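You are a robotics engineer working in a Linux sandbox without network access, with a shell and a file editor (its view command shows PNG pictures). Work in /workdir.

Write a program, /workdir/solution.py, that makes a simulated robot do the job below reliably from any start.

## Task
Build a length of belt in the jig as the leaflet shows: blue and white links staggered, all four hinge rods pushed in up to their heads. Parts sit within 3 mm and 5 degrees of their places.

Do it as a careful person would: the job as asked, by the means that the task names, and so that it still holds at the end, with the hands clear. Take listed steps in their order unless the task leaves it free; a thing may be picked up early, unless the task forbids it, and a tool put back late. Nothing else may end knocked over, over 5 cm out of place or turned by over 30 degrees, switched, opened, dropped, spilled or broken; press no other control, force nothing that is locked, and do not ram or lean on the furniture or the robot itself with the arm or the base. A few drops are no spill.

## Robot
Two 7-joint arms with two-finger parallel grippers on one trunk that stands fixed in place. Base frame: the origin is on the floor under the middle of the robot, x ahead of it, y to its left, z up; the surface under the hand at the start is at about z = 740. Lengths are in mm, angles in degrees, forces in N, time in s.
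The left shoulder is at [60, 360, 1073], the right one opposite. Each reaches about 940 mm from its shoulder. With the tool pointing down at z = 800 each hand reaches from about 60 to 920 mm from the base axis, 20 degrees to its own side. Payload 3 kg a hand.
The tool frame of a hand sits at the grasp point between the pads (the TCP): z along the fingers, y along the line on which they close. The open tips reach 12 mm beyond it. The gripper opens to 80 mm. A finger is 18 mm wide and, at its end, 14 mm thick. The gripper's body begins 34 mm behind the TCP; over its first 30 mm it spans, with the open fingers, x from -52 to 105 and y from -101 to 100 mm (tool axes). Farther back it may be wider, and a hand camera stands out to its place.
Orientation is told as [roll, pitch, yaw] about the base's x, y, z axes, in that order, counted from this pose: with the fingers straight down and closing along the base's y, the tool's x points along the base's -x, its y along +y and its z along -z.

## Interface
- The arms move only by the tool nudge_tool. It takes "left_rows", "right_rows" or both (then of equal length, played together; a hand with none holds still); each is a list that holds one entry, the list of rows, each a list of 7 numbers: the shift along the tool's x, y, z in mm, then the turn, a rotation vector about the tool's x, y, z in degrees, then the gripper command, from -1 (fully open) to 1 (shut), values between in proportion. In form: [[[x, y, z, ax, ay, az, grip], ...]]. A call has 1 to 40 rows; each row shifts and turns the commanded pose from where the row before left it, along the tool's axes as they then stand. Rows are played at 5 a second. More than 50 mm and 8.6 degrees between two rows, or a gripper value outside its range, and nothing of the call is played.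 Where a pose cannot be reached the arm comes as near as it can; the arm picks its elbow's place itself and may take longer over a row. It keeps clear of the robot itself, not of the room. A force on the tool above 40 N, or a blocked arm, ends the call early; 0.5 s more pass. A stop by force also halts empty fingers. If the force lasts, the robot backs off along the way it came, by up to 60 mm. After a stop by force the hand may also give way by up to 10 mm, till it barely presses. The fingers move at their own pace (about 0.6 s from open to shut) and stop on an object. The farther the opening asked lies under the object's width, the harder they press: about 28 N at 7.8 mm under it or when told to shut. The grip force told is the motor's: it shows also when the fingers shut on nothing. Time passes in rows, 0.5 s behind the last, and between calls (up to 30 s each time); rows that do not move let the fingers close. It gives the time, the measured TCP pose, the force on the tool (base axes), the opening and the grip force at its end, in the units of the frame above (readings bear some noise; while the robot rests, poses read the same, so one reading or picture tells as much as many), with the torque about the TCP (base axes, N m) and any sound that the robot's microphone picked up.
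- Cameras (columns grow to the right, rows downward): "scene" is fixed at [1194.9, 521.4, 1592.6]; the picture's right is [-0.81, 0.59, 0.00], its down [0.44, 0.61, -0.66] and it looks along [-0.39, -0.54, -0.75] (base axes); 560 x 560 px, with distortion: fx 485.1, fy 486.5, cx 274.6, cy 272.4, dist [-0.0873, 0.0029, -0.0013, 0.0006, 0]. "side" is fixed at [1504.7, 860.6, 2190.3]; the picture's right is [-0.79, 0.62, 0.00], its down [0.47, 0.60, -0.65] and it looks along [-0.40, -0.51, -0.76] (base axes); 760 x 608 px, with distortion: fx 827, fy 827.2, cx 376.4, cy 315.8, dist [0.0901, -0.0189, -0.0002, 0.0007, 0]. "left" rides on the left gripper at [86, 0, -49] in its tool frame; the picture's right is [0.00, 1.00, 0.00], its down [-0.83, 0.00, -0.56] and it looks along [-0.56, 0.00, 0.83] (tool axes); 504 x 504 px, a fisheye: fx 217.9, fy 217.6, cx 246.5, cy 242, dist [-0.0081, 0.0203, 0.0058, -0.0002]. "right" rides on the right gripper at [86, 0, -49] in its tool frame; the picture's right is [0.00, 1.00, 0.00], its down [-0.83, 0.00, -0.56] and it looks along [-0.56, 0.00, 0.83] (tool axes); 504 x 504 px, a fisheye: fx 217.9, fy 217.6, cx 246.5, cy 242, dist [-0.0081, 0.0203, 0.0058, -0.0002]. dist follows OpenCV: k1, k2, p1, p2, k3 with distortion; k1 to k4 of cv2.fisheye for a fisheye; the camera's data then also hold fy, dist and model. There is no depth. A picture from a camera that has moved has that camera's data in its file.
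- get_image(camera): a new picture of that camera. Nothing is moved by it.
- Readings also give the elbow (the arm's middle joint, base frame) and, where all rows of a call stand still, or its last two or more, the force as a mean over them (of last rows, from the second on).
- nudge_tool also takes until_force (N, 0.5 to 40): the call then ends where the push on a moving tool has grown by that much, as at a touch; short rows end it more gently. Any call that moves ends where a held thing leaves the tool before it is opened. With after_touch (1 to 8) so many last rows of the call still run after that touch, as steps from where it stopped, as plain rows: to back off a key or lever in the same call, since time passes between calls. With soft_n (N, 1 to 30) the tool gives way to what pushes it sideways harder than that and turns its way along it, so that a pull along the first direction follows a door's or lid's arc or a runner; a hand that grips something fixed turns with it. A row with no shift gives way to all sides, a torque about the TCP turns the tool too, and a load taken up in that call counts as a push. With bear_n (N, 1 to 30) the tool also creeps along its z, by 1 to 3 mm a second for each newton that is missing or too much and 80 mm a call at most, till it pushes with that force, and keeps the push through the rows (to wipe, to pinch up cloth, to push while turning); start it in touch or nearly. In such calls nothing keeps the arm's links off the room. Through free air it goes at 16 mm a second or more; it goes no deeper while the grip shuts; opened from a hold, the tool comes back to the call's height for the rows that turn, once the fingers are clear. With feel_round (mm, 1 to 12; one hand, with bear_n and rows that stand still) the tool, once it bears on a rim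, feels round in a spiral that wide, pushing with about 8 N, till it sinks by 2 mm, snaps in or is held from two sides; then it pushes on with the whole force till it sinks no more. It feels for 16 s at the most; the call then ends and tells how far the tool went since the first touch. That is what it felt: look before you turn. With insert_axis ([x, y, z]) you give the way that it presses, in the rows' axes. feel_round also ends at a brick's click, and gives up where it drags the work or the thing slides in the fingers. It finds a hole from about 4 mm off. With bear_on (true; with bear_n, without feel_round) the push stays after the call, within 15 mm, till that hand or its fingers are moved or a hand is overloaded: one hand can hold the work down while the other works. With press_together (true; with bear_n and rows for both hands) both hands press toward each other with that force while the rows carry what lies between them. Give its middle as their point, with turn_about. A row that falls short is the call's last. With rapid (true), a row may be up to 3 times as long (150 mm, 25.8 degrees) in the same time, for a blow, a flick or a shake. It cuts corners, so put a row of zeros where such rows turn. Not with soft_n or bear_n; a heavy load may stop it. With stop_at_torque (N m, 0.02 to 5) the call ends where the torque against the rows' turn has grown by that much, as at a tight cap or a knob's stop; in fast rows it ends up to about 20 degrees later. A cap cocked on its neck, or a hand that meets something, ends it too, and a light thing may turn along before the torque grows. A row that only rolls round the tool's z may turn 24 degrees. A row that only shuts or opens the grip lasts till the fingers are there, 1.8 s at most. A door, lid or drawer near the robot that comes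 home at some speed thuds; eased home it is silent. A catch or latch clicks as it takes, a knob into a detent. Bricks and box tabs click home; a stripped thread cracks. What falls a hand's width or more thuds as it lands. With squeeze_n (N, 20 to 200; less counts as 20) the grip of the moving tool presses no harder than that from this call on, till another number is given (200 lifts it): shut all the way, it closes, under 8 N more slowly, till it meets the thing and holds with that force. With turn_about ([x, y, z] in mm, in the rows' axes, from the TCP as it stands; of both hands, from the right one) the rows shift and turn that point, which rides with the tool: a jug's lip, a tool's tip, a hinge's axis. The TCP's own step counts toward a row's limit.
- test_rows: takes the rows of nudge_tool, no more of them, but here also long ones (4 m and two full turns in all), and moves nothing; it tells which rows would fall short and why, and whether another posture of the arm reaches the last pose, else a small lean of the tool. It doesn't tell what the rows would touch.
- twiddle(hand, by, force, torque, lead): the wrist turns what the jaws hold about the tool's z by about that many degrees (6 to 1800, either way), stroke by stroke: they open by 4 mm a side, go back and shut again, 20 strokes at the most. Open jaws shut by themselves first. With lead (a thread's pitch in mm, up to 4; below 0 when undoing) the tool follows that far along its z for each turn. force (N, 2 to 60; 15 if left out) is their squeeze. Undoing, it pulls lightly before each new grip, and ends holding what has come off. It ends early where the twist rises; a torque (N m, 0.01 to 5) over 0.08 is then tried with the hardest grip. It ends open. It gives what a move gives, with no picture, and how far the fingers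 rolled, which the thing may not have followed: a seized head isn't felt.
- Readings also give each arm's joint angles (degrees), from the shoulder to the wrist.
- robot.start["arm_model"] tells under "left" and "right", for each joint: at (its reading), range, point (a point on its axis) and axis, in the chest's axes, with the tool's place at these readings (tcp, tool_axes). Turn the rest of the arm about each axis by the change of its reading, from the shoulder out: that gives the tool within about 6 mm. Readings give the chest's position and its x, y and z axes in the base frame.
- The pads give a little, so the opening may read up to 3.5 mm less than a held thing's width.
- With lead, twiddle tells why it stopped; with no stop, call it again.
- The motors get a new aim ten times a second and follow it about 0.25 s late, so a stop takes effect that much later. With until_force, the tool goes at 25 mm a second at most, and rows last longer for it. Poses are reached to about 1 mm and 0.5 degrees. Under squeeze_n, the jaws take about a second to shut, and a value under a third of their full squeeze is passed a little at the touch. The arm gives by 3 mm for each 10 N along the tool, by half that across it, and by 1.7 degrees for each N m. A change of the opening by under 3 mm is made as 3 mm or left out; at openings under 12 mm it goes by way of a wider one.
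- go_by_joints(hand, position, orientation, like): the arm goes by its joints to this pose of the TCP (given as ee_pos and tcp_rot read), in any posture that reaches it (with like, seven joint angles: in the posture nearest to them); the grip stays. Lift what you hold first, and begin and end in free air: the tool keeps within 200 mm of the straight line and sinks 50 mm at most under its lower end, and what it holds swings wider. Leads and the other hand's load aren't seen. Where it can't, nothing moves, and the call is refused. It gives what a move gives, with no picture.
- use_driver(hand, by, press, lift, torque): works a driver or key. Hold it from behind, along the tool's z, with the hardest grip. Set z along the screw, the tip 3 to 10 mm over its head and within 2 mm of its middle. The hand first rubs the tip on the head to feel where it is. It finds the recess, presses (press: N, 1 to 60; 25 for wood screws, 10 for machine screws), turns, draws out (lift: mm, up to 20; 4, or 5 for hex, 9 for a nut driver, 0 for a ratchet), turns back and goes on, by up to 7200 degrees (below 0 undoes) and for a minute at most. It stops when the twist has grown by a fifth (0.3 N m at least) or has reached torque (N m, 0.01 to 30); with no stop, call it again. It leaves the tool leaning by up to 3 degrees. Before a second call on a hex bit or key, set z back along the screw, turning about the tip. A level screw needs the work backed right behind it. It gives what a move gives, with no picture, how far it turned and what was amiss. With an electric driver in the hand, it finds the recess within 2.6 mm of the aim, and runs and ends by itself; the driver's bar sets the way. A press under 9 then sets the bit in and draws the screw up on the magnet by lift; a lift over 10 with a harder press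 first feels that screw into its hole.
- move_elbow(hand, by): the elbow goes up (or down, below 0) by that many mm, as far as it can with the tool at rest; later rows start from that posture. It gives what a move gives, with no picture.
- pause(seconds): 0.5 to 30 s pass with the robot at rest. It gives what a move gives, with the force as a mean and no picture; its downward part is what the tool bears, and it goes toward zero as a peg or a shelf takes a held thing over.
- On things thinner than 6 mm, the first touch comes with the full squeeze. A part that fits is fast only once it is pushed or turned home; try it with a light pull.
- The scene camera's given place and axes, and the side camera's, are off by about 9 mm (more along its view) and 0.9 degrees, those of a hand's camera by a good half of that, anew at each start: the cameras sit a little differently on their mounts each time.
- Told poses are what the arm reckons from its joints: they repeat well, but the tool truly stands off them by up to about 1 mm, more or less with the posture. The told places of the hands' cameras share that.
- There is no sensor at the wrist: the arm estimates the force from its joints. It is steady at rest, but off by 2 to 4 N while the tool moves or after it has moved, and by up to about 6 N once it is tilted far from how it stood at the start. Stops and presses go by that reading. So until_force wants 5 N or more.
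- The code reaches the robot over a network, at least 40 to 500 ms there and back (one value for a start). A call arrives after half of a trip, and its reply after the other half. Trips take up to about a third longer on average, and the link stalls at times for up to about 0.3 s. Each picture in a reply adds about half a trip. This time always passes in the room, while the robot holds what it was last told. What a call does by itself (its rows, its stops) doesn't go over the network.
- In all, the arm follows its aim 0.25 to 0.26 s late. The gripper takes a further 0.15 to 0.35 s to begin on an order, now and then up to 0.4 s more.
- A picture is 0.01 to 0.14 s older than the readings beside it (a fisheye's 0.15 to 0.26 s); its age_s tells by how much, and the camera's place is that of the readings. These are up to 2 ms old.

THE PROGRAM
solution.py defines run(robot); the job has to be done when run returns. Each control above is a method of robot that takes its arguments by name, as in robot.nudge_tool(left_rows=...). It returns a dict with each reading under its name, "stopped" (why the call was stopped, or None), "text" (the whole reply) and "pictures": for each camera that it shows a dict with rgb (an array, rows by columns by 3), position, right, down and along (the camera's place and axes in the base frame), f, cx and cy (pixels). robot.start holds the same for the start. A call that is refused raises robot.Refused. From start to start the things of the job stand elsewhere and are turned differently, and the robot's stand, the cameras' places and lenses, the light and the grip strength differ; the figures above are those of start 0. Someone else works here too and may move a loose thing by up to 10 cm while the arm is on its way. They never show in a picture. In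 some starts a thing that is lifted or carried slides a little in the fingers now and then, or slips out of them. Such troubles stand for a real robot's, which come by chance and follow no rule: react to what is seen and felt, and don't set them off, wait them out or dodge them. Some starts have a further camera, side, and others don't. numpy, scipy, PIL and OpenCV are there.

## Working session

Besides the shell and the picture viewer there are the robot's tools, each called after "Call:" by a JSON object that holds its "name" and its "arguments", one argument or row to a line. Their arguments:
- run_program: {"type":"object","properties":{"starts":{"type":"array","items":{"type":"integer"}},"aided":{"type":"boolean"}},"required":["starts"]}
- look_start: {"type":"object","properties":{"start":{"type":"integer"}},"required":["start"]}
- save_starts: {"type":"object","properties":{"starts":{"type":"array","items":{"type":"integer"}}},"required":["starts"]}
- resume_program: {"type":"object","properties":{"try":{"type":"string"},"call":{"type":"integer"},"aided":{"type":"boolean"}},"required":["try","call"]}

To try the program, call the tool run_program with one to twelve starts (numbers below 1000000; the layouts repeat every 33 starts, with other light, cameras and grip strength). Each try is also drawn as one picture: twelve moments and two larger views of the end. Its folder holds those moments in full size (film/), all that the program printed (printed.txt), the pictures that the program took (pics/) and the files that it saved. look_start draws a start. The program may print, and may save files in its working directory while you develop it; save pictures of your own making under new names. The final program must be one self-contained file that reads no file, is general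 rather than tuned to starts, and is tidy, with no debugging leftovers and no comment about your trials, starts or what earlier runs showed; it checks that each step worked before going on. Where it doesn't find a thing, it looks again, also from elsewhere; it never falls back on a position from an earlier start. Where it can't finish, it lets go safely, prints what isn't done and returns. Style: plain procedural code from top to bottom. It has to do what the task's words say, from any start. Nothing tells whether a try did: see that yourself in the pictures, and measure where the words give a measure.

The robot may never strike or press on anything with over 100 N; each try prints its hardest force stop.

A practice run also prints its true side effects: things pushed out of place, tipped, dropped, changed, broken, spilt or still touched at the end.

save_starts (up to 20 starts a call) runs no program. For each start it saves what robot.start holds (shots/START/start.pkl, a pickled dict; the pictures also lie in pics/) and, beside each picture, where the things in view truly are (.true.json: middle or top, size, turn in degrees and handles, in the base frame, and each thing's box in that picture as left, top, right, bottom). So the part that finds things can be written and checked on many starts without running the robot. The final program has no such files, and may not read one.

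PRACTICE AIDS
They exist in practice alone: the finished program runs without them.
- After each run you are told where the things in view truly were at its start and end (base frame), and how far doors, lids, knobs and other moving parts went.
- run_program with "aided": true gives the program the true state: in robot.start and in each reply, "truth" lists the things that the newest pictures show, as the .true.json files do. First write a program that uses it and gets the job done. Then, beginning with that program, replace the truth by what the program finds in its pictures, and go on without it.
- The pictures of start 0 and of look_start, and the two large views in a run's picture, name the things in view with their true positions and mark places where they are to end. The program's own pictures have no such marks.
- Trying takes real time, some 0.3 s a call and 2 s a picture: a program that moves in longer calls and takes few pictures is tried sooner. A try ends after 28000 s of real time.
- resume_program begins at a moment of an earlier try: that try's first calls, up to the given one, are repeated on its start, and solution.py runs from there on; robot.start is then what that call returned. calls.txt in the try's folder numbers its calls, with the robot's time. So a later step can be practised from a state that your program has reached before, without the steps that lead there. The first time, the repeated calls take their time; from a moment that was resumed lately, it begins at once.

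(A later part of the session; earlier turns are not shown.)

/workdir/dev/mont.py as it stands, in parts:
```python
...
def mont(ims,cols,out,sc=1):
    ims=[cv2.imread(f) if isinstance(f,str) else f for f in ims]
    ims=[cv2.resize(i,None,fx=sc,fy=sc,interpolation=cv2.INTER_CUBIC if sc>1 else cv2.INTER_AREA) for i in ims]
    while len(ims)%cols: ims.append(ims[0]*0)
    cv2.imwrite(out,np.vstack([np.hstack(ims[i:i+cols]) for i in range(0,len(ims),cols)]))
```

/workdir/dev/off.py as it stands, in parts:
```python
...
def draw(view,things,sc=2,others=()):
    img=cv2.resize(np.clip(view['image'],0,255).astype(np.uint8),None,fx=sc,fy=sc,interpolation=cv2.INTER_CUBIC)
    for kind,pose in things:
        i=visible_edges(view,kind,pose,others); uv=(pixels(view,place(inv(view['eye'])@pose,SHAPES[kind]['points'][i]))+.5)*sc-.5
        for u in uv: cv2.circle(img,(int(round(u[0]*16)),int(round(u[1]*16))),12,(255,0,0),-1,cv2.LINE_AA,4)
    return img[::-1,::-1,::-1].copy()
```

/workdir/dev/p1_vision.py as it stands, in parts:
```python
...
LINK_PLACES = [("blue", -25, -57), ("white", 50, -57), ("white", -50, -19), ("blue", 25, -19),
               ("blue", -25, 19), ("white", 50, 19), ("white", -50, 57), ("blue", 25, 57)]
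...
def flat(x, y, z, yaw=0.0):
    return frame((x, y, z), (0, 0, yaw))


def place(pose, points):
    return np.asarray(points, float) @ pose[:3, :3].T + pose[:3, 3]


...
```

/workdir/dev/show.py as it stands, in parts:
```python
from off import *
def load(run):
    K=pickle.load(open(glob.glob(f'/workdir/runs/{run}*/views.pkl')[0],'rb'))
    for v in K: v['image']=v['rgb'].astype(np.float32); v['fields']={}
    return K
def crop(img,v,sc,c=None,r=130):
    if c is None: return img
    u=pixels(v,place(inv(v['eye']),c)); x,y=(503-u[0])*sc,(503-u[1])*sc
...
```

View /workdir/v/s.png

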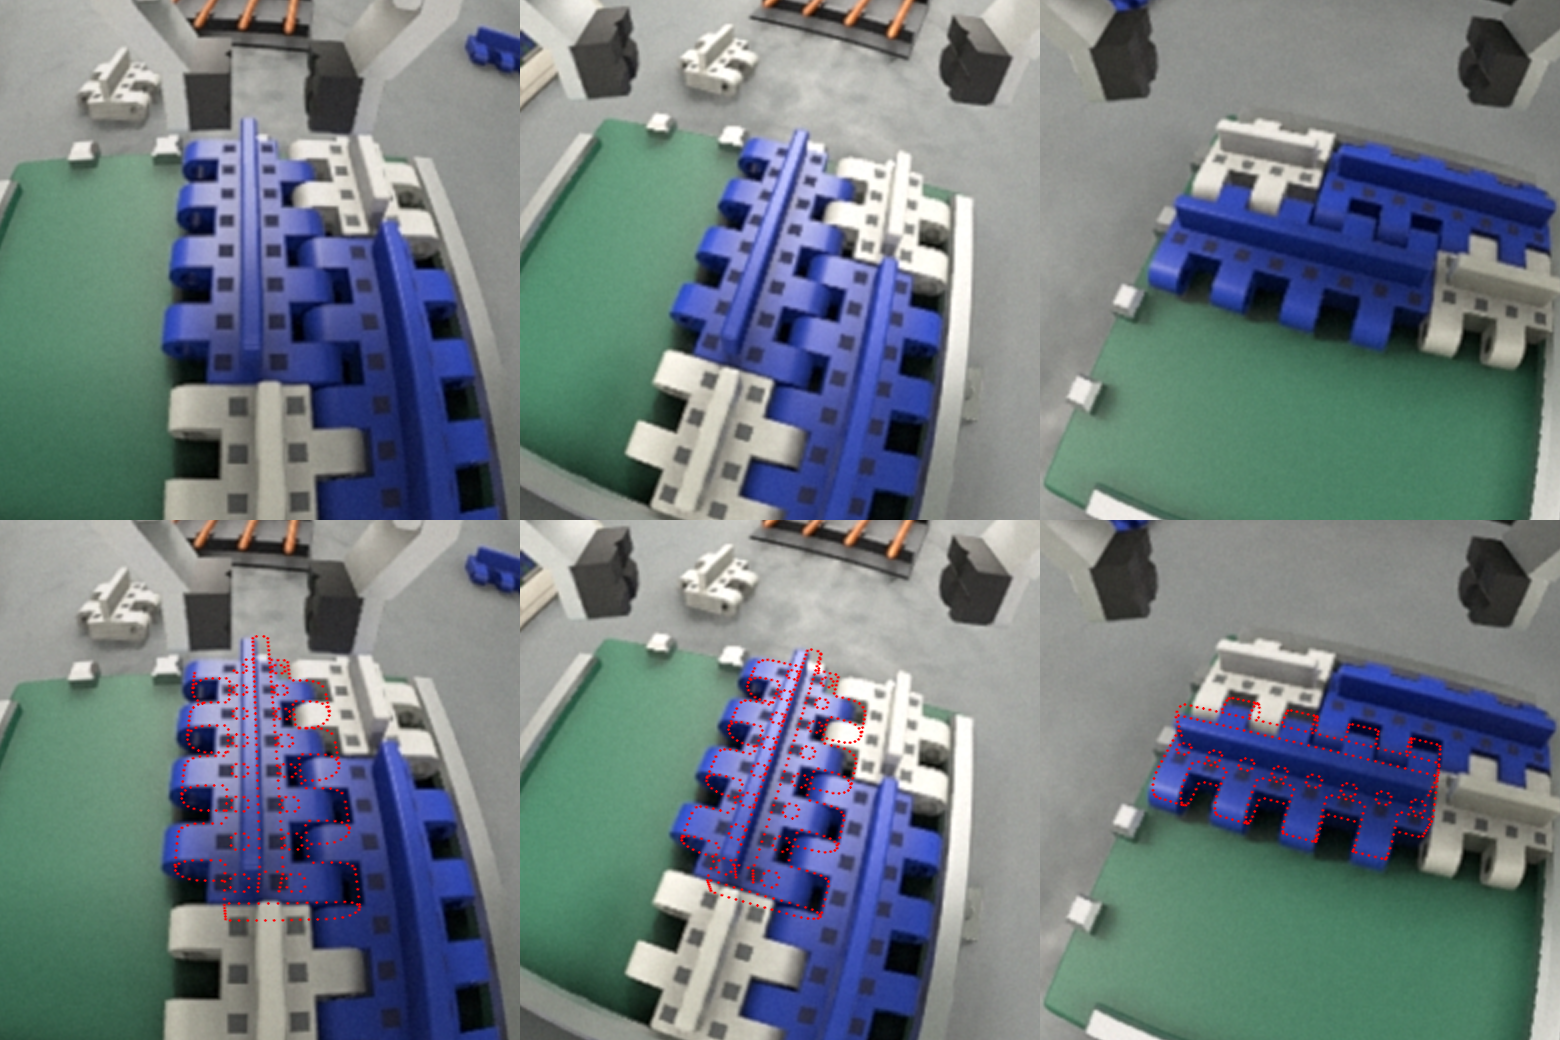

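```bash
cd /workdir/dev; grep -n "calibrated" /workdir/runs/013_start112/log.txt; awk '/^208s/,/^283s/' /workdir/runs/013_start112/log.txt | grep -v stride | cut -c1-170; python3 - <<'E'
from show import *
K=load('013_start112'); ims=[]
for n in (22,24,25,26,27,28):
    v=K[n-1]; J=[x for x in v['marks'] if x[0]=='jig'][0][1]
    m=[('jig',J)]+[(LINK_PLACES[k][0],J@flat(*LINK_PLACES[k][1:],0)) for k in range(3)]
    ims.append(crop(draw(v,m,2),v,2,place(J,(0,-30,0))).copy())
mont(ims,3,'/workdir/v/s.png')
E
```

```text
43:77s c52 #10  calibrated [7.6 -0.0 -2.5 -0.1 0.4 -0.2 -1.2 2.0 2.4 -0.4 -0.4 0.3 690.0 -20.2 -90.1] rms 0.93
56:77s c52 #10  calibrated [7.6 -0.0 -2.5 -0.1 0.4 -0.1 -1.1 1.8 2.5 -0.4 -0.4 0.3 690.0 -20.3 -90.2] rms 0.80
208s c130 #19 l gripped 5.30 32.30 [-0.1, 1.2, 0.1]
208s c130 #19 l travel [671.1 29.8 833.8] -90.17 rows 14 top 835.88 swing 0 lift 0 berth 16
214s c135 #20 l in hand white [-0.3 0.1 -3.3] [-0.2 -0.2 -0.2] 0.40 0.86
214s c135 #20 l   jig [-0.1 0.1 -0.1] [-0.1 0.0 -0.0] 0.93
222s c142 #20 l settled 4 [0.3 -0.7 0.2] [-0.0 0.3 -0.0] aim [0.1 -0.4 -0.3]
222s c143 #21 l in hand white [-0.0 0.0 -0.1] [0.1 0.3 -0.1] 0.85 0.85
222s c143 #21 l   jig [-0.2 0.1 0.5] [-0.1 -0.0 0.1] 0.91
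229s c149 #21 l settled 4 [0.1 0.3 0.7] [-0.3 -0.0 0.3] aim [0.1 0.3 0.7]
232s c150 #21 l lowered [0.2 0.2 0.2] [1.5, 1.3, 2.9]
236s c153 #22 l   jig [-0.2 0.1 -0.2] [-0.1 -0.1 0.0] 0.90
236s c153 #22 l SEAT 2 [-0.2 -0.1 0.4] [0.4 0.4 0.4] 0.88
236s c153 #22 l PLAN 3 blue [687.9 414.7 740.0] cost 14.26 [0.0 0.0 0.0] 0.00 to [670.9 -45.2 770.0]
236s c153 #22 l travel [687.9 414.7 812.8] 23.99 rows 18 top 846.11 swing 0 lift 0 berth 16
243s c158 #23 l close blue [688.1 415.1 740.0] 23.71 moved 0.46 0.82 aslant [0.1 0.0 -0.1] [0.3 -0.1 0.1] 0.82
245s c159 #23 l settled 0 [-0.0 0.1 0.1] [-0.0 -0.2 0.3] aim [0.0 -0.0 0.0]
247s c160 #23 l down 0.48 [0.1 0.3 0.4]
249s c161 #23 l gripped 5.30 33.10 [-0.3, 2.4, 1.6]
249s c161 #23 l travel [670.9 -45.2 833.8] -90.17 rows 21 top 834.10 swing 0 lift 0 berth 16
255s c166 #24 l in hand blue [-0.5 -0.1 -0.0] [-0.3 0.1 -0.2] 0.76 0.76
255s c166 #24 l   jig [-0.0 0.5 0.3] [0.0 0.0 0.0] 0.83
262s c173 #24 l settled 4 [0.2 -0.1 0.3] [0.1 0.3 -0.0] aim [0.0 0.4 0.3]
262s c174 #25 l in hand blue [0.0 0.0 -0.2] [0.0 0.1 0.0] 0.73 0.73
262s c174 #25 l   jig [-0.0 0.3 0.3] [0.1 -0.1 -0.0] 0.87
266s c177 #25 l settled 2 [-0.2 0.0 0.1] [-0.2 0.1 0.0] aim [0.2 -0.2 0.0]
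269s c178 #25 l lowered [0.2 -0.2 -0.1] [0.0, 1.7, 3.4]
272s c181 #26 l   jig [0.1 0.6 0.1] [0.0 -0.0 0.0] 0.84
272s c181 #26 l SEAT 3 [-1.0 -0.3 1.1] [0.2 0.7 0.0] 0.33
272s c181 #26 l travel [671.3 -46.7 865.0] -73.56 rows 4 top 865.00 swing 0 lift 0 berth 16
277s c185 #27 l   jig [-0.1 0.7 0.1] [-0.0 0.1 -0.0] 0.83
277s c185 #27 l SEAT 3 [-0.6 -0.9 1.1] [0.5 0.6 0.2] 0.39
277s c185 #27 l travel [669.4 -45.6 865.0] -163.56 rows 13 top 865.00 swing 0 lift 0 berth 16
282s c189 #28 l   jig [0.1 -0.1 0.1] [0.1 0.1 0.0] 0.73
282s c189 #28 l SEAT 3 [-0.3 0.3 1.0] [1.3 1.0 -0.2] 0.32
282s c189 #28 l FIND AGAIN blue [670.9 -45.2 770.0]
282s c189 #28 l travel [660.3 -9.3 881.0] -73.56 rows 13 top 881.00 swing 0 lift 0 berth 16
288s c193 #29 l travel [706.8 -34.6 881.0] -163.56 rows 13 top 881.00 swing 0 lift 0 berth 16
294s c197 #30 l travel [634.9 -55.8 881.0] 16.44 rows 24 top 881.00 swing 0 lift 0 berth 16
302s c202 #31 l travel [500.0 290.0 1065.0] -0.00 rows 19 top 1065.00 swing 0 lift 0 berth 16
308s c207 #32 l travel [770.0 230.0 1065.0] -0.00 rows 13 top 1065.00 swing 0 lift 0 berth 16
314s c211 #33 l travel [430.0 500.0 1070.0] -15.00 rows 20 top 1070.00 swing 0 lift 0 berth 16
320s c215 #33 r travel [500.0 -290.0 1065.0] -0.00 rows 11 top 1070.00 swing 0 lift 0 berth 16
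325s c219 #34 r travel [770.0 -230.0 1065.0] -0.00 rows 13 top 1065.00 swing 0 lift 0 berth 16
330s c223 #35 r travel [430.0 -500.0 1070.0] 15.00 rows 20 top 1070.00 swing 0 lift 0 berth 16
337s c227 #35 l travel [420.0 180.0 1065.0] -100.00 rows 15 top 1070.00 swing 0 lift 0 berth 16
341s c231 #36 l travel [640.0 450.0 1065.0] -0.00 rows 16 top 1065.00 swing 0 lift 0 berth 16
346s c235 #37 l travel [430.0 500.0 1070.0] -15.00 rows 10 top 1070.00 swing 0 lift 0 berth 16
350s c238 #37 r travel [420.0 -180.0 1065.0] 100.00 rows 15 top 1070.00 swing 0 lift 0 berth 16
355s c242 #38 r travel [640.0 -450.0 1065.0] -0.00 rows 16 top 1065.00 swing 0 lift 0 berth 16
360s c246 #39 r travel [430.0 -500.0 1070.0] 15.00 rows 10 top 1070.00 swing 0 lift 0 berth 16
364s c249 #39 l travel [700.0 170.0 1065.0] -130.00 rows 19 top 1070.00 swing 0 lift 0 berth 16
371s c254 #40 l travel [400.0 480.0 1065.0] 60.00 rows 26 top 1065.00 swing 0 lift 0 berth 16
379s c259 #41 l travel [430.0 500.0 1070.0] -15.00 rows 11 top 1070.00 swing 0 lift 0 berth 16
384s c262 #41 r travel [700.0 -170.0 1065.0] 130.00 rows 19 top 1070.00 swing 0 lift 0 berth 16
390s c267 #42 r travel [400.0 -480.0 1065.0] -60.00 rows 25 top 1065.00 swing 0 lift 0 berth 16
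398s c272 #43 l PLAN 3 blue [704.7 152.5 740.0] cost 15.09 [0.0 0.0 0.0] 0.00 to [670.9 -45.2 770.0]
398s c272 #43 r travel [430.0 -500.0 1070.0] 15.00 rows 11 top 1070.00 swing 0 lift 0 berth 16
404s c275 #43 l travel [704.7 152.5 812.8] 24.81 rows 23 top 1070.00 swing 0 lift 0 berth 16
412s c280 #44 l close blue [705.1 153.0 740.0] 24.88 moved 0.65 0.84 aslant [-0.1 0.0 0.1] [0.1 0.0 0.0] 0.85
415s c281 #44 l settled 0 [-0.3 0.5 -0.1] [-0.0 0.0 -0.2] aim [0.0 0.0 -0.0]
417s c282 #44 l down 0.45 [-0.0 0.2 0.4]
419s c283 #44 l gripped 5.30 33.30 [0.3, 2.3, 0.2]
419s c283 #44 l travel [670.9 -45.2 833.8] -90.17 rows 16 top 835.20 swing 0 lift 0 berth 16
426s c289 #45 l in hand blue [-0.4 0.1 -3.2] [0.1 0.1 -0.1] 0.34 0.78
426s c289 #45 l   jig [0.1 0.6 0.1] [0.1 0.0 0.0] 0.83
429s c291 #45 l settled 0 [1.8 -0.8 9.5] [0.2 -0.4 0.0] aim [0.0 -0.0 -0.0]
429s c292 #46 l in hand blue [0.1 -0.1 0.5] [-0.2 -0.2 -0.1] 0.74 0.74
429s c292 #46 l   jig [0.0 0.7 0.2] [0.1 0.0 0.0] 0.83
431s c294 #46 l settled 0 [1.5 -0.8 9.9] [-0.6 -0.3 -0.1] aim [0.0 -0.0 0.0]
431s c295 #47 l in hand blue [-0.3 -0.1 0.1] [-0.1 0.7 -0.2] 0.75 0.75
431s c295 #47 l   jig [0.0 0.6 0.2] [0.1 -0.0 -0.0] 0.85
434s c297 #47 l STOP stopped in row 3 (left hand): the force on the tool passed its limit a [674.0 -47.2 824.3] [671.4 -45.5 818.6] [2.0, 2.7, 1.5]
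434s c297 #47 l settled 0 [2.6 -1.7 5.7] [-0.0 -0.5 -0.1] aim [2.6 -1.7 5.7]
434s c298 #48 l in hand blue [-0.2 0.3 4.0] [0.4 0.0 0.2] 0.29 0.74
434s c298 #48 l   jig [0.2 0.4 0.0] [0.1 -0.1 -0.0] 0.84
436s c300 #48 l settled 0 [0.2 -0.4 9.9] [0.0 -0.3 0.1] aim [0.0 -0.0 0.0]
436s c301 #49 l in hand blue [-0.2 -0.1 0.0] [-0.3 0.2 0.0] 0.76 0.76
436s c301 #49 l   jig [0.1 0.3 0.1] [0.1 -0.1 -0.0] 0.84
439s c303 #49 l settled 0 [1.3 -1.0 10.0] [0.2 -0.3 0.3] aim [0.0 -0.0 0.0]
439s c304 #50 l in hand blue [0.0 -0.0 -0.0] [-0.0 0.0 -0.0] 0.74 0.74
439s c304 #50 l   jig [0.1 0.4 0.2] [0.0 -0.1 0.0] 0.84
441s c306 #50 l STOP stopped in row 2 (left hand): the force on the tool passed its limit a [673.1 -46.8 824.6] [671.2 -45.7 814.6] [0.4, 2.3, 5.5]
441s c306 #50 l settled 0 [1.9 -1.1 10.0] [0.2 -0.2 0.3] aim [1.9 -1.1 10.0]
441s c307 #51 l in hand blue [0.1 0.0 -0.1] [0.0 -0.0 0.0] 0.74 0.74
441s c307 #51 l   jig [-0.1 0.2 0.4] [0.1 0.0 0.1] 0.85
443s c309 #51 l settled 0 [1.4 -0.9 9.6] [-0.1 -0.5 -0.1] aim [0.0 0.0 0.0]
443s c310 #52 l in hand blue [-0.1 -0.0 -0.0] [0.0 0.2 0.1] 0.73 0.73
443s c310 #52 l   jig [-0.0 0.5 0.2] [0.1 -0.0 0.0] 0.85
446s c312 #52 l settled 0 [1.1 -0.9 9.7] [0.2 -0.3 0.0] aim [-0.0 0.0 0.0]
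446s c312 #52 l travel [493.8 -48.1 802.5] -89.98 rows 9 top 832.46 swing 0 lift 0 berth 16
452s c317 #53 l in hand blue [-0.2 -0.2 -0.4] [-0.5 0.0 -0.2] 0.78 0.78
454s c318 #53 l settled 0 [0.2 0.2 -0.4] [0.2 -0.1 -0.3] aim [0.0 -0.0 0.0]
456s c319 #53 l set down blue [494.2 -48.0 739.9] [28.3 -195.7 -30.1]
460s c321 #53 r PLAN 3 blue [493.9 -47.7 740.0] cost 12.69 [0.0 0.0 0.0] 0.00 to [670.9 -45.2 770.0]
460s c321 #53 l travel [430.0 500.0 1070.0] -15.00 rows 27 top 1070.00 swing 0 lift 0 berth 16
467s c325 #53 r travel [493.9 -47.7 812.8] 90.00 rows 23 top 1070.00 swing 0 lift 0 berth 16
475s c330 #54 r close blue [494.3 -48.0 740.0] -90.43 moved 0.55 0.80 aslant [-0.2 -0.0 -0.3] [-0.2 0.2 -0.0] 0.80
477s c331 #54 r settled 0 [-0.1 0.4 0.5] [0.1 -0.0 0.3] aim [0.0 0.0 0.0]
479s c332 #54 r down 0.53 [0.1 0.4 0.3]
481s c333 #54 r gripped 5.30 32.30 [-0.9, -0.5, 1.4]
481s c333 #54 r travel [670.9 -45.2 833.8] 89.83 rows 9 top 839.05 swing 0 lift 0 berth 16
486s c338 #55 r in hand blue [-0.6 0.2 -0.3] [-0.1 0.1 -0.2] 0.61 0.61
486s c338 #55 r   jig [0.3 0.2 0.2] [0.0 0.1 -0.1] 0.80
488s c340 #55 r settled 0 [1.1 0.9 9.6] [-0.1 -0.4 0.0] aim [0.0 0.0 0.0]
488s c341 #56 r in hand blue [0.1 0.0 0.2] [-0.0 -0.1 -0.0] 0.63 0.63
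488s c341 #56 r   jig [0.4 0.1 -0.0] [0.0 0.1 -0.1] 0.80
491s c343 #56 r settled 0 [1.6 1.1 9.9] [0.3 -0.6 -0.0] aim [0.0 0.0 0.0]
491s c344 #57 r in hand blue [-0.1 0.2 0.1] [0.4 0.3 -0.0] 0.63 0.63
491s c344 #57 r   jig [0.3 0.2 -0.1] [-0.1 0.1 -0.1] 0.78
493s c346 #57 r STOP stopped in row 2 (right hand): the force on the tool passed its limit  [674.5 -44.6 825.9] [671.3 -45.0 815.7] [-0.5, -1.2, 4.0]
493s c346 #57 r settled 0 [3.2 0.4 10.2] [0.2 -0.3 0.0] aim [3.2 0.4 10.2]
493s c347 #58 r in hand blue [-0.1 -0.1 0.0] [-0.3 0.3 -0.0] 0.63 0.63
493s c347 #58 r   jig [0.4 0.2 0.2] [-0.1 0.1 -0.1] 0.78
495s c349 #58 r settled 0 [0.7 1.2 9.8] [-0.1 -0.4 -0.2] aim [0.0 -0.0 0.0]
495s c350 #59 r in hand blue [0.0 -0.0 -0.0] [0.0 0.0 -0.0] 0.63 0.63
495s c350 #59 r   jig [0.3 0.1 -0.0] [-0.0 0.0 -0.1] 0.76
498s c352 #59 r settled 0 [1.3 1.3 9.8] [0.1 -0.4 0.1] aim [-0.0 -0.0 0.0]
498s c353 #60 r in hand blue [-0.1 0.1 0.1] [0.1 0.1 -0.1] 0.62 0.62
498s c353 #60 r   jig [0.1 0.1 -0.0] [-0.0 0.1 -0.1] 0.77
500s c355 #60 r STOP stopped in row 2 (right hand): the force on the tool passed its limit  [674.0 -44.5 825.7] [671.2 -44.8 815.7] [-0.8, -0.1, 5.1]
500s c355 #60 r settled 0 [2.8 0.3 10.0] [0.1 -0.2 0.2] aim [2.8 0.3 10.0]
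500s c356 #61 r in hand blue [-0.1 -0.1 0.1] [-0.1 0.2 0.1] 0.64 0.64
500s c356 #61 r   jig [0.2 0.0 0.0] [-0.0 0.1 0.0] 0.79
502s c358 #61 r settled 0 [1.5 1.1 10.0] [-0.1 -0.3 -0.1] aim [0.0 -0.0 0.0]
502s c359 #62 r in hand blue [0.0 0.0 -0.0] [0.1 -0.0 0.0] 0.64 0.64
502s c359 #62 r   jig [0.2 0.2 0.0] [-0.0 0.1 -0.1] 0.77
504s c361 #62 r settled 0 [1.6 1.2 9.9] [0.2 -0.8 0.1] aim [0.0 0.0 0.0]
504s c361 #62 r travel [494.1 -47.2 803.7] 90.23 rows 9 top 833.97 swing 0 lift 0 berth 16
510s c364 #62 r travel [494.1 -47.2 803.7] 90.23 rows 8 top 834.58 swing 0 lift 0 berth 16
514s c369 #63 r in hand blue [0.1 -0.2 1.6] [-0.4 0.1 0.0] 0.72 0.72
516s c370 #63 r settled 0 [0.3 0.4 0.4] [-0.2 -0.2 0.3] aim [0.0 0.0 0.0]
518s c371 #63 r set down blue [494.2 -47.4 739.9] [27.7 -195.7 -30.1]
522s c373 #63 r PLAN 3 blue [493.9 -47.7 740.0] cost 12.69 [0.0 0.0 0.0] 0.00 to [670.9 -45.2 770.0]
522s c373 #63 r travel [493.9 -47.7 812.8] 90.00 rows 2 top 812.80 swing 0 lift 0 berth 16
526s c377 #64 r close blue [492.3 -47.5 740.0] 90.04 moved 1.54 0.82 aslant [0.2 0.0 -0.3] [0.3 -0.2 -0.0] 0.82
528s c378 #64 r settled 0 [-0.1 0.2 -0.4] [-0.1 -0.0 -0.1] aim [0.0 0.0 0.0]
530s c379 #64 r down 0.40 [-0.3 0.2 0.1]
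532s c380 #64 r gripped 5.30 32.80 [-0.8, -0.6, 0.7]
532s c380 #64 r travel [670.9 -45.2 833.8] 89.83 rows 9 top 839.05 swing 0 lift 0 berth 16
537s c385 #65 r in hand blue [-0.5 0.2 0.2] [0.0 -0.2 -0.0] 0.68 0.68
537s c385 #65 r   jig [0.2 0.1 0.2] [-0.1 0.1 -0.0] 0.79
540s c387 #65 r settled 0 [1.1 1.2 10.0] [0.1 -0.3 0.2] aim [-0.0 -0.0 0.0]
540s c388 #66 r in hand blue [0.1 -0.0 -0.2] [-0.2 0.1 -0.1] 0.61 0.61
540s c388 #66 r   jig [0.2 -0.1 -0.1] [-0.0 0.1 -0.0] 0.77
542s c390 #66 r settled 0 [1.6 1.4 10.0] [0.0 -0.5 -0.3] aim [-0.0 -0.0 0.0]
542s c391 #67 r in hand blue [-0.1 0.1 0.0] [0.1 0.1 0.1] 0.63 0.63
542s c391 #67 r   jig [0.2 0.0 -0.0] [-0.1 0.1 -0.1] 0.78
544s c393 #67 r STOP stopped in row 2 (right hand): the force on the tool passed its limit  [674.4 -44.6 825.7] [671.2 -45.0 815.7] [-0.5, -0.9, 5.0]
544s c393 #67 r settled 0 [3.2 0.4 10.0] [0.3 -0.8 -0.1] aim [3.2 0.4 10.0]
544s c394 #68 r in hand blue [-0.0 -0.0 0.0] [-0.0 0.2 -0.1] 0.61 0.61
544s c394 #68 r   jig [0.2 0.4 0.1] [-0.1 0.1 -0.1] 0.78
547s c396 #68 r settled 0 [0.9 1.3 9.9] [-0.0 -0.3 -0.2] aim [0.0 0.0 0.0]
547s c397 #69 r in hand blue [-0.0 -0.1 0.0] [-0.1 0.0 -0.1] 0.64 0.64
547s c397 #69 r   jig [0.2 0.1 0.1] [-0.1 0.1 -0.1] 0.77
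549s c399 #69 r settled 0 [1.3 1.4 9.9] [-0.0 -0.5 0.2] aim [-0.0 0.0 0.0]
549s c400 #70 r in hand blue [-0.0 0.1 0.0] [0.3 0.0 -0.1] 0.64 0.64
549s c400 #70 r   jig [0.2 -0.0 0.1] [-0.1 0.1 -0.0] 0.78
551s c402 #70 r STOP stopped in row 2 (right hand): the force on the tool passed its limit  [674.4 -44.3 825.8] [671.1 -45.1 815.7] [-1.8, -0.9, 5.9]
551s c402 #70 r settled 0 [3.3 0.8 10.1] [0.0 -0.4 -0.2] aim [3.3 0.8 10.1]
551s c403 #71 r in hand blue [-0.1 -0.0 0.0] [-0.1 0.2 0.1] 0.65 0.65
551s c403 #71 r   jig [0.3 0.4 0.2] [-0.0 0.1 -0.1] 0.78
554s c405 #71 r settled 0 [0.7 1.1 9.8] [-0.0 -0.3 -0.1] aim [0.0 0.0 0.0]
554s c406 #72 r in hand blue [0.0 -0.0 -0.1] [-0.1 0.1 0.0] 0.63 0.63
554s c406 #72 r   jig [0.2 -0.0 -0.0] [-0.1 0.1 -0.1] 0.75
556s c408 #72 r settled 0 [1.5 1.2 9.8] [-0.1 -0.4 0.0] aim [0.0 0.0 0.0]
556s c408 #72 r travel [494.1 -47.3 803.7] 90.18 rows 9 top 833.62 swing 0 lift 0 berth 16
562s c413 #73 r in hand blue [0.4 -0.0 -2.7] [0.1 -0.9 -0.0] 0.74 0.74
564s c414 #73 r settled 0 [0.2 -0.7 0.2] [0.1 -0.1 0.1] aim [0.0 0.0 0.0]
566s c415 #73 r set down blue [494.6 -47.8 739.7] [28.1 -195.3 -30.3]
570s c417 #73 r PLAN 3 blue [493.9 -47.7 740.0] cost 12.69 [0.0 0.0 0.0] 0.00 to [670.9 -45.2 770.0]
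570s c417 #73 r travel [493.9 -47.7 812.8] 90.00 rows 2 top 814.46 swing 0 lift 0 berth 16
574s c421 #74 r close blue [494.1 -47.7 740.0] 90.06 moved 0.19 0.80 aslant [0.3 0.1 -0.5] [0.3 -0.1 0.0] 0.81
577s c423 #74 r settled 1 [0.4 -0.3 0.2] [-0.0 0.3 0.2] aim [0.4 -0.4 -0.0]
579s c424 #74 r down 0.78 [0.7 0.1 -0.2]
581s c425 #74 r gripped 5.30 32.80 [-0.7, -1.0, -0.4]
581s c425 #74 r travel [670.9 -45.2 833.8] 89.83 rows 9 top 839.05 swing 0 lift 0 berth 16
586s c430 #75 r in hand blue [-0.1 0.2 0.1] [0.0 0.2 -0.1] 0.60 0.60
586s c430 #75 r   jig [0.2 0.2 -0.0] [-0.0 0.1 -0.1] 0.79
589s c432 #75 r settled 0 [1.8 1.1 10.3] [-0.2 -0.5 0.0] aim [0.0 -0.0 0.0]
589s c433 #76 r in hand blue [0.2 -0.1 -0.2] [-0.5 -0.1 -0.1] 0.61 0.61
589s c433 #76 r   jig [0.2 0.3 0.2] [-0.0 0.1 -0.0] 0.77
591s c435 #76 r settled 0 [1.9 1.4 9.8] [0.1 -0.6 -0.1] aim [-0.0 0.0 -0.0]
591s c436 #77 r in hand blue [-0.1 0.0 0.1] [0.2 0.2 0.0] 0.62 0.62
591s c436 #77 r   jig [0.1 0.2 0.2] [-0.0 0.1 -0.0] 0.79
594s c438 #77 r STOP stopped in row 2 (right hand): the force on the tool passed its limit  [674.7 -45.2 825.9] [671.4 -45.5 815.9] [-0.5, -0.3, 4.2]
594s c438 #77 r settled 0 [3.3 0.3 10.0] [0.3 -0.3 -0.2] aim [3.3 0.3 10.0]
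594s c439 #78 r in hand blue [-0.1 -0.2 0.1] [-0.3 0.3 -0.1] 0.65 0.65
594s c439 #78 r   jig [0.3 0.2 0.2] [0.0 0.1 -0.1] 0.77
596s c441 #78 r settled 0 [1.0 1.3 9.7] [-0.0 -0.5 -0.0] aim [0.0 0.0 0.0]
596s c442 #79 r in hand blue [-0.1 0.2 0.1] [0.4 0.0 0.0] 0.64 0.64
596s c442 #79 r   jig [0.4 0.1 -0.1] [0.0 0.1 -0.0] 0.78
598s c444 #79 r settled 0 [1.4 1.5 10.1] [0.1 -0.3 0.2] aim [0.0 -0.0 -0.0]
598s c445 #80 r in hand blue [0.1 0.1 -0.1] [0.2 0.1 -0.1] 0.64 0.64
598s c445 #80 r   jig [0.5 0.1 -0.0] [-0.0 0.1 -0.0] 0.78
600s c447 #80 r STOP stopped in row 2 (right hand): the force on the tool passed its limit  [674.2 -44.7 825.7] [671.1 -45.8 815.6] [-0.4, -2.1, 4.8]
< truncated lines 197-2450 >
...wered [0.5 0.3 13.5] [-0.8, -2.0, 1.1]
5569s c4563 #597 r in hand blue [-0.0 -0.0 0.0] [-0.1 -0.0 0.0] 0.68 0.68
5569s c4563 #597 r   jig [0.2 0.1 -0.0] [-0.1 0.0 -0.1] 0.76
5576s c4569 #597 r settled 4 [0.9 -0.3 -0.1] [0.1 -0.1 -0.1] aim [1.1 0.4 0.7]
5578s c4570 #597 r STOP stopped in row 6 (right hand): the force on the tool changed by as muc [672.9 -45.2 812.1] [671.3 -45.7 797.3] [-0.4, -2.8, 3.3]
5578s c4570 #597 r lowered [1.6 0.5 14.2] [-0.4, -2.8, 3.3]
5579s c4572 #598 r in hand blue [-0.0 -0.0 0.0] [0.0 0.0 -0.0] 0.67 0.67
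5579s c4572 #598 r   jig [0.4 0.0 -0.0] [-0.0 -0.0 -0.0] 0.78
5586s c4578 #598 r settled 4 [-0.1 -0.1 -0.3] [0.0 -0.0 -0.3] aim [1.3 0.6 0.1]
5587s c4579 #598 r STOP stopped in row 6 (right hand): the force on the tool changed by as muc [672.1 -45.3 812.2] [671.2 -45.9 797.3] [-0.9, -2.9, 2.3]
5587s c4579 #598 r lowered [0.9 0.6 14.3] [-0.9, -2.9, 2.3]
5589s c4581 #599 r in hand blue [-0.0 -0.0 0.0] [-0.0 0.1 -0.1] 0.69 0.69
5589s c4581 #599 r   jig [0.5 0.2 0.3] [-0.1 0.0 -0.0] 0.77
5595s c4587 #599 r settled 4 [-0.4 0.1 0.0] [0.1 0.3 -0.3] aim [-0.1 0.2 0.2]
5597s c4588 #599 r STOP stopped in row 6 (right hand): the force on the tool changed by as muc [671.4 -45.6 812.1] [671.3 -45.9 797.6] [0.0, -3.4, 1.6]
5597s c4588 #599 r lowered [0.1 0.3 13.9] [0.0, -3.4, 1.6]
5598s c4590 #600 r in hand blue [-0.0 -0.1 0.0] [-0.1 -0.0 0.0] 0.67 0.67
5598s c4590 #600 r   jig [0.3 0.1 0.1] [-0.0 0.1 -0.1] 0.78
5605s c4596 #600 r settled 4 [-0.1 -1.0 -0.5] [0.0 0.0 0.1] aim [0.3 -0.2 0.6]
5607s c4597 #600 r STOP stopped in row 6 (right hand): the force on the tool changed by as muc [672.0 -46.1 811.7] [671.2 -45.7 797.4] [0.8, -3.2, 0.1]
5607s c4597 #600 r lowered [0.8 -0.4 13.7] [0.8, -3.2, 0.1]
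5608s c4599 #601 r in hand blue [0.0 -0.0 0.0] [-0.1 0.0 -0.1] 0.68 0.68
5608s c4599 #601 r   jig [0.2 0.0 0.1] [-0.0 0.0 -0.0] 0.78
5615s c4605 #601 r settled 4 [-0.5 0.0 -0.4] [0.1 -0.2 0.1] aim [1.1 0.1 -0.0]
5617s c4606 #601 r STOP stopped in row 6 (right hand): the force on the tool changed by as muc [671.6 -45.4 811.9] [671.2 -45.6 797.4] [-0.1, -2.9, 1.4]
5617s c4606 #601 r lowered [0.4 0.2 13.9] [-0.1, -2.9, 1.4]
5618s c4607 #601 r travel [605.5 -188.4 803.8] 45.36 rows 8 top 832.60 swing 0 lift 0 berth 16
5625s c4612 #602 r in hand blue [0.2 0.5 0.2] [1.2 -0.7 0.5] 0.76 0.76
5626s c4613 #602 r settled 0 [0.1 0.2 -0.5] [0.0 0.1 -0.1] aim [0.0 -0.0 0.0]
5628s c4614 #602 r set down blue [605.8 -187.4 740.3] [167.4 -83.7 -29.7]
5632s c4616 #602 r PLAN 3 blue [605.4 -188.0 740.0] cost 13.24 [0.0 0.0 0.0] 0.00 to [670.9 -45.2 770.0]
5632s c4616 #602 r travel [605.4 -188.0 812.8] 45.00 rows 2 top 812.80 swing 0 lift 0 berth 16
5636s c4620 #603 r close blue [605.4 -187.9 740.0] 44.47 moved 0.53 0.86 aslant [0.2 0.1 -0.3] [0.3 -0.2 0.0] 0.87
5638s c4621 #603 r settled 0 [-0.0 -0.3 -0.5] [0.1 0.1 0.1] aim [0.0 0.0 0.0]
5640s c4622 #603 r down 0.34 [0.2 0.0 0.3]
5642s c4623 #603 r gripped 5.30 32.60 [-0.9, -2.5, 0.3]
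5642s c4623 #603 r travel [670.9 -45.2 833.8] 89.83 rows 9 top 839.05 swing 0 lift 0 berth 16
5647s c4628 #604 r in hand blue [-0.1 0.1 -0.0] [-0.1 0.3 -0.2] 0.64 0.64
5647s c4628 #604 r   jig [0.2 0.2 0.1] [-0.1 0.1 -0.0] 0.78
5650s c4630 #604 r settled 0 [-0.1 -0.1 0.2] [0.1 -0.2 0.1] aim [0.0 -0.0 -0.0]
5650s c4631 #605 r in hand blue [0.0 -0.2 0.0] [-0.4 -0.1 -0.1] 0.67 0.67
5650s c4631 #605 r   jig [0.4 0.3 0.1] [-0.0 0.0 -0.0] 0.80
5656s c4637 #605 r settled 4 [-0.1 0.1 0.4] [0.4 -0.2 -0.0] aim [0.1 -0.4 0.4]
5658s c4638 #605 r STOP stopped in row 6 (right hand): the force on the tool changed by as muc [672.0 -45.6 811.6] [671.3 -45.6 797.3] [-0.8, -3.4, 1.2]
5658s c4638 #605 r lowered [0.7 -0.0 13.7] [-0.8, -3.4, 1.2]
5659s c4640 #606 r in hand blue [-0.0 -0.0 -0.0] [-0.3 0.1 0.0] 0.67 0.67
5659s c4640 #606 r   jig [0.5 0.1 0.0] [0.0 0.0 -0.0] 0.78
5666s c4646 #606 r settled 4 [-0.0 -0.4 -0.3] [0.2 -0.0 -0.1] aim [0.9 0.4 0.0]
5668s c4647 #606 r STOP stopped in row 6 (right hand): the force on the tool changed by as muc [671.7 -45.1 811.9] [671.2 -45.7 797.2] [-1.5, -2.9, 0.2]
5668s c4647 #606 r lowered [0.5 0.6 14.1] [-1.5, -2.9, 0.2]
5669s c4649 #607 r in hand blue [-0.0 -0.0 -0.0] [-0.1 0.1 0.1] 0.67 0.67
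5669s c4649 #607 r   jig [0.4 0.1 0.2] [-0.0 0.1 -0.1] 0.78
5676s c4655 #607 r settled 4 [-0.5 -0.2 0.3] [0.1 -0.0 0.1] aim [0.2 0.4 -0.1]
5677s c4656 #607 r STOP stopped in row 5 (right hand): the force on the tool changed by as muc [672.0 -45.6 812.1] [671.3 -45.6 797.4] [-1.1, -2.1, 0.6]
5677s c4656 #607 r lowered [0.7 0.0 14.1] [-1.1, -2.1, 0.6]
5679s c4658 #608 r in hand blue [-0.0 -0.0 0.0] [0.1 -0.0 -0.1] 0.67 0.67
5679s c4658 #608 r   jig [0.4 0.1 -0.2] [-0.0 0.1 -0.0] 0.78
5682s c4661 #608 r settled 2 [-0.0 -0.0 -0.3] [0.1 0.0 -0.1] aim [0.7 0.5 0.5]
5684s c4662 #608 r STOP stopped in row 6 (right hand): the force on the tool changed by as muc [672.4 -44.9 811.7] [671.2 -45.7 797.0] [-1.3, -1.9, 1.2]
5684s c4662 #608 r lowered [1.2 0.8 14.1] [-1.3, -1.9, 1.2]
5685s c4664 #609 r in hand blue [-0.0 -0.0 0.0] [-0.2 0.1 0.0] 0.66 0.66
5685s c4664 #609 r   jig [0.3 0.1 0.3] [0.0 0.1 -0.1] 0.78
5689s c4667 #609 r settled 2 [0.1 -0.2 0.1] [0.1 -0.0 -0.1] aim [1.7 0.5 0.1]
5691s c4668 #609 r STOP stopped in row 6 (right hand): the force on the tool changed by as muc [672.3 -45.1 811.8] [671.2 -45.5 797.4] [-1.0, -2.6, 0.3]
5691s c4668 #609 r lowered [1.1 0.4 13.8] [-1.0, -2.6, 0.3]
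5692s c4670 #610 r in hand blue [-0.0 -0.1 -0.0] [-0.1 0.0 -0.1] 0.67 0.67
5692s c4670 #610 r   jig [0.2 0.0 0.3] [-0.1 0.0 -0.1] 0.77
5699s c4676 #610 r settled 4 [0.2 0.0 0.4] [0.2 0.2 0.3] aim [0.8 0.6 0.3]
5701s c4677 #610 r STOP stopped in row 6 (right hand): the force on the tool changed by as muc [671.8 -45.1 812.0] [671.2 -45.4 797.5] [-0.1, -2.3, 0.6]
5701s c4677 #610 r lowered [0.6 0.3 13.9] [-0.1, -2.3, 0.6]
5702s c4679 #611 r in hand blue [0.0 0.0 -0.0] [0.1 -0.0 0.0] 0.70 0.70
5702s c4679 #611 r   jig [0.2 -0.1 -0.1] [0.0 0.0 0.0] 0.81
5709s c4685 #611 r settled 4 [0.1 -0.8 -0.6] [0.5 -0.1 0.2] aim [0.7 -0.2 -0.0]
5710s c4686 #611 r STOP stopped in row 6 (right hand): the force on the tool changed by as muc [672.0 -45.9 811.7] [671.1 -45.5 797.1] [-0.6, -3.1, 0.3]
5710s c4686 #611 r lowered [0.9 -0.4 14.0] [-0.6, -3.1, 0.3]
5712s c4687 #611 r travel [605.7 -188.3 803.8] 45.28 rows 8 top 832.54 swing 0 lift 0 berth 16
5718s c4692 #612 r in hand blue [0.3 0.4 0.1] [1.1 -0.5 0.3] 0.79 0.79
5720s c4693 #612 r settled 0 [0.2 0.4 0.1] [-0.0 0.2 0.3] aim [0.0 -0.0 0.0]
5721s c4694 #612 r set down blue [605.3 -187.6 740.4] [167.5 -84.1 -29.6]
5725s c4696 #612 r PLAN 3 blue [605.4 -188.0 740.0] cost 13.24 [0.0 0.0 0.0] 0.00 to [670.9 -45.2 770.0]
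5725s c4696 #612 r travel [605.4 -188.0 812.8] 45.00 rows 2 top 812.80 swing 0 lift 0 berth 16
5729s c4700 #613 r close blue [605.9 -187.6 740.0] 44.63 moved 0.59 0.84 aslant [0.2 0.0 -0.3] [0.2 -0.2 -0.0] 0.83
5731s c4701 #613 r settled 0 [0.1 0.0 0.3] [0.1 0.2 0.1] aim [0.0 0.0 0.0]
5733s c4702 #613 r down 0.41 [0.0 -0.1 0.4]
5735s c4703 #613 r gripped 5.30 33.00 [0.2, -2.2, 0.8]
5735s c4703 #613 r travel [670.9 -45.2 833.8] 89.83 rows 9 top 839.05 swing 0 lift 0 berth 16
5742s c4708 #614 r in hand blue [-0.4 0.1 -0.1] [-0.2 0.1 -0.2] 0.63 0.63
5742s c4708 #614 r   jig [0.3 0.1 -0.0] [-0.0 0.0 -0.1] 0.80
5749s c4715 #614 r settled 4 [-0.3 0.2 0.5] [-0.1 -0.2 -0.0] aim [-0.1 -0.3 0.2]
5749s c4716 #615 r in hand blue [-0.0 -0.1 0.1] [-0.4 -0.0 -0.0] 0.65 0.65
5749s c4716 #615 r   jig [0.3 0.1 -0.0] [-0.1 0.0 -0.1] 0.78
5756s c4722 #615 r settled 4 [-0.7 0.2 -0.2] [0.1 0.4 -0.2] aim [-0.4 0.7 0.1]
5758s c4723 #615 r STOP stopped in row 6 (right hand): the force on the tool changed by as muc [671.1 -44.9 811.9] [671.2 -45.2 797.2] [0.2, -3.2, 1.0]
5758s c4723 #615 r lowered [-0.1 0.3 14.1] [0.2, -3.2, 1.0]
5759s c4725 #616 r in hand blue [-0.0 -0.1 -0.0] [-0.3 0.0 -0.1] 0.67 0.67
5759s c4725 #616 r   jig [0.6 0.1 0.1] [-0.0 0.1 -0.1] 0.77
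5760s c4726 #616 r settled 0 [-0.1 -0.2 -0.1] [0.0 0.2 0.1] aim [0.0 -0.0 0.0]
5762s c4727 #616 r STOP stopped in row 6 (right hand): the force on the tool changed by as muc [671.5 -45.4 811.9] [671.3 -45.4 797.3] [-1.3, -3.1, 1.2]
5762s c4727 #616 r lowered [0.2 0.0 14.0] [-1.3, -3.1, 1.2]
5764s c4729 #617 r in hand blue [0.0 -0.1 -0.1] [-0.1 0.1 0.0] 0.69 0.69
5764s c4729 #617 r   jig [0.5 -0.1 0.2] [-0.0 -0.0 -0.1] 0.79
5770s c4735 #617 r settled 4 [0.4 0.1 -0.4] [-0.1 -0.2 0.1] aim [0.7 0.0 0.0]
5772s c4736 #617 r STOP stopped in row 6 (right hand): the force on the tool changed by as muc [672.3 -45.1 812.0] [671.1 -45.4 797.5] [-0.4, -2.5, 0.3]
5772s c4736 #617 r lowered [1.2 0.3 13.9] [-0.4, -2.5, 0.3]
5773s c4738 #618 r in hand blue [-0.1 -0.0 -0.0] [0.0 0.2 -0.1] 0.66 0.66
5773s c4738 #618 r   jig [0.3 -0.2 0.1] [-0.0 -0.0 0.0] 0.80
5780s c4744 #618 r settled 4 [0.1 -0.2 0.4] [0.0 -0.1 0.2] aim [1.4 0.3 0.3]
5782s c4745 #618 r STOP stopped in row 6 (right hand): the force on the tool changed by as muc [672.0 -44.9 812.1] [671.0 -45.2 797.4] [-1.7, -2.8, 0.9]
5782s c4745 #618 r lowered [1.0 0.3 14.1] [-1.7, -2.8, 0.9]
5783s c4747 #619 r in hand blue [0.0 0.0 -0.0] [-0.0 -0.0 0.1] 0.68 0.68
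5783s c4747 #619 r   jig [0.3 0.1 0.3] [-0.0 0.1 -0.1] 0.77
5790s c4753 #619 r settled 4 [-0.0 0.0 -0.4] [0.1 0.3 -0.1] aim [0.9 0.6 0.1]
5792s c4754 #619 r STOP stopped in row 6 (right hand): the force on the tool changed by as muc [671.9 -44.9 812.1] [671.3 -45.2 797.6] [-1.0, -2.1, 1.1]
5792s c4754 #619 r lowered [0.6 0.3 13.9] [-1.0, -2.1, 1.1]
5793s c4756 #620 r in hand blue [-0.1 -0.1 0.1] [-0.1 0.0 -0.1] 0.70 0.70
5793s c4756 #620 r   jig [0.4 -0.1 0.2] [0.0 0.0 -0.0] 0.80
5800s c4762 #620 r settled 4 [-0.4 -0.2 0.2] [-0.0 -0.0 -0.3] aim [0.5 -0.1 -0.2]
5802s c4763 #620 r STOP stopped in row 6 (right hand): the force on the tool changed by as muc [671.1 -45.8 811.9] [671.1 -45.3 797.4] [0.1, -2.5, 0.4]
5802s c4763 #620 r lowered [0.0 -0.5 13.9] [0.1, -2.5, 0.4]
5803s c4765 #621 r in hand blue [0.0 0.0 -0.0] [0.0 0.1 0.1] 0.70 0.70
5803s c4765 #621 r   jig [0.2 -0.0 0.3] [-0.0 0.1 -0.1] 0.80
5809s c4771 #621 r settled 4 [0.5 -0.1 -0.2] [-0.1 -0.0 0.3] aim [0.0 -0.3 0.4]
5811s c4772 #621 r STOP stopped in row 6 (right hand): the force on the tool changed by as muc [671.3 -44.6 811.9] [671.1 -45.1 797.5] [-0.5, -3.0, 1.0]
5811s c4772 #621 r lowered [0.2 0.5 13.8] [-0.5, -3.0, 1.0]
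5812s c4773 #621 r travel [521.9 -131.5 803.9] 90.25 rows 9 top 832.46 swing 0 lift 0 berth 16
5819s c4778 #622 r in hand blue [0.3 0.2 -0.1] [0.6 -0.4 0.0] 0.73 0.73
5821s c4779 #622 r settled 0 [-0.0 -0.1 -0.1] [0.1 0.1 -0.1] aim [0.0 0.0 0.0]
5822s c4780 #622 r set down blue [521.9 -131.7 739.9] [111.9 -167.7 -30.1]
5826s c4782 #622 r PLAN 3 blue [521.6 -131.8 740.0] cost 13.24 [0.0 0.0 0.0] 0.00 to [670.9 -45.2 770.0]
5826s c4782 #622 r travel [521.6 -131.8 812.8] 90.00 rows 2 top 812.80 swing 0 lift 0 berth 16
5830s c4786 #623 r close blue [522.3 -131.6 740.0] 89.96 moved 0.68 0.84 aslant [0.2 0.0 -0.3] [0.1 -0.2 -0.0] 0.84
5832s c4787 #623 r settled 0 [0.0 0.1 0.3] [0.1 0.1 0.1] aim [0.0 0.0 0.0]
5834s c4788 #623 r down 0.58 [-0.4 -0.4 -0.2]
5836s c4789 #623 r gripped 5.30 32.70 [-0.9, -3.6, 0.3]
5836s c4789 #623 r travel [670.9 -45.2 833.8] 89.83 rows 9 top 839.05 swing 0 lift 0 berth 16
5841s c4794 #624 r in hand blue [-0.2 0.0 0.2] [-0.5 0.1 -0.2] 0.61 0.61
5841s c4794 #624 r   jig [0.1 0.2 0.3] [-0.0 0.1 -0.0] 0.79
5849s c4801 #624 r settled 4 [0.2 0.2 0.2] [0.1 0.1 -0.0] aim [0.2 -0.1 0.1]
5849s c4802 #625 r in hand blue [-0.0 -0.2 -0.0] [-0.3 0.1 -0.1] 0.62 0.62
5849s c4802 #625 r   jig [0.5 0.0 0.1] [-0.1 0.1 -0.1] 0.78
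5856s c4808 #625 r settled 4 [-0.0 -0.0 -0.0] [0.0 -0.2 0.1] aim [-0.6 -0.1 -0.2]
5858s c4809 #625 r STOP stopped in row 6 (right hand): the force on the tool changed by as muc [671.5 -45.2 811.5] [671.1 -45.6 797.1] [-1.4, -2.1, 0.8]
5858s c4809 #625 r lowered [0.4 0.4 13.8] [-1.4, -2.1, 0.8]
5859s c4811 #626 r in hand blue [0.0 -0.0 -0.0] [-0.2 -0.0 -0.1] 0.65 0.65
5859s c4811 #626 r   jig [0.3 -0.1 0.3] [-0.0 0.1 -0.0] 0.79
5866s c4817 #626 r settled 4 [0.1 -0.0 -0.2] [0.0 -0.0 -0.1] aim [0.9 0.5 0.1]
5868s c4818 #626 r STOP stopped in row 6 (right hand): the force on the tool changed by as muc [671.9 -44.9 811.5] [671.0 -45.4 797.3] [-0.5, -1.6, 0.8]
5868s c4818 #626 r lowered [0.9 0.5 13.6] [-0.5, -1.6, 0.8]
5869s c4820 #627 r in hand blue [-0.0 -0.0 -0.0] [-0.1 0.1 0.0] 0.65 0.65
5869s c4820 #627 r   jig [0.4 0.1 0.2] [-0.1 0.0 -0.1] 0.78
5872s c4823 #627 r settled 2 [0.0 0.1 -0.3] [0.0 -0.0 -0.1] aim [0.6 0.3 0.1]
5874s c4824 #627 r STOP stopped in row 6 (right hand): the force on the tool changed by as muc [670.5 -45.5 811.6] [671.3 -45.4 797.3] [-0.9, -2.9, 0.2]
5874s c4824 #627 r lowered [-0.8 -0.1 13.7] [-0.9, -2.9, 0.2]
5876s c4826 #628 r in hand blue [-0.1 0.0 0.1] [-0.1 0.0 0.1] 0.66 0.66
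5876s c4826 #628 r   jig [0.2 0.1 -0.0] [-0.1 0.0 -0.1] 0.79
5882s c4832 #628 r settled 4 [-0.2 -0.4 0.2] [-0.1 0.1 -0.0] aim [-0.6 -0.4 0.1]
5884s c4833 #628 r STOP stopped in row 6 (right hand): the force on the tool changed by as muc [671.6 -45.3 811.7] [671.3 -45.2 797.0] [-2.0, -2.6, 0.4]
5884s c4833 #628 r lowered [0.3 -0.1 14.1] [-2.0, -2.6, 0.4]
5885s c4835 #629 r in hand blue [0.0 0.0 -0.1] [0.1 -0.0 0.0] 0.67 0.67
5885s c4835 #629 r   jig [0.4 0.1 -0.0] [-0.0 0.0 -0.1] 0.77
5892s c4841 #629 r settled 4 [-0.1 -0.9 -0.2] [-0.0 0.2 -0.0] aim [0.0 -0.3 0.1]
5894s c4842 #629 r STOP stopped in row 5 (right hand): the force on the tool changed by as muc [671.5 -46.0 811.9] [671.4 -45.4 797.0] [-2.2, -1.4, 0.9]
5894s c4842 #629 r lowered [0.1 -0.6 14.3] [-2.2, -1.4, 0.9]
5895s c4844 #630 r in hand blue [-0.0 -0.0 -0.0] [-0.1 0.0 -0.1] 0.69 0.69
5895s c4844 #630 r   jig [0.4 0.1 0.2] [-0.1 0.0 -0.1] 0.78
5902s c4850 #630 r settled 4 [-0.1 -0.7 -0.6] [0.1 -0.2 -0.2] aim [0.1 -0.1 0.0]
5903s c4851 #630 r STOP stopped in row 5 (right hand): the force on the tool changed by as muc [671.1 -45.4 812.0] [671.3 -45.5 797.3] [-1.5, -1.2, 2.4]
5903s c4851 #630 r lowered [-0.2 0.1 14.1] [-1.5, -1.2, 2.4]
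5905s c4853 #631 r in hand blue [0.0 0.1 -0.0] [0.4 -0.0 0.1] 0.67 0.67
5905s c4853 #631 r   jig [0.3 0.0 0.1] [-0.0 0.0 -0.0] 0.80
5911s c4859 #631 r settled 4 [0.1 0.2 -0.1] [0.0 -0.1 -0.2] aim [0.7 0.3 0.3]
5913s c4860 #631 r STOP stopped in row 6 (right hand): the force on the tool changed by as muc [672.4 -45.3 811.5] [671.2 -45.4 797.2] [-1.8, -2.0, -0.1]
5913s c4860 #631 r lowered [1.2 0.1 13.7] [-1.8, -2.0, -0.1]
5914s c4861 #631 r travel [605.7 -188.1 803.7] 45.27 rows 8 top 832.43 swing 0 lift 0 berth 16
5921s c4866 #632 r in hand blue [0.3 0.4 0.2] [1.1 -0.6 0.4] 0.79 0.79
5922s c4867 #632 r settled 0 [-0.3 0.1 0.0] [0.0 0.1 0.2] aim [0.0 -0.0 0.0]
5924s c4868 #632 r set down blue [605.5 -187.5 740.5] [167.5 -83.9 -29.5]
5928s c4870 #632 r travel [430.0 -500.0 1070.0] 15.00 rows 20 top 1070.00 swing 0 lift 0 berth 16
```

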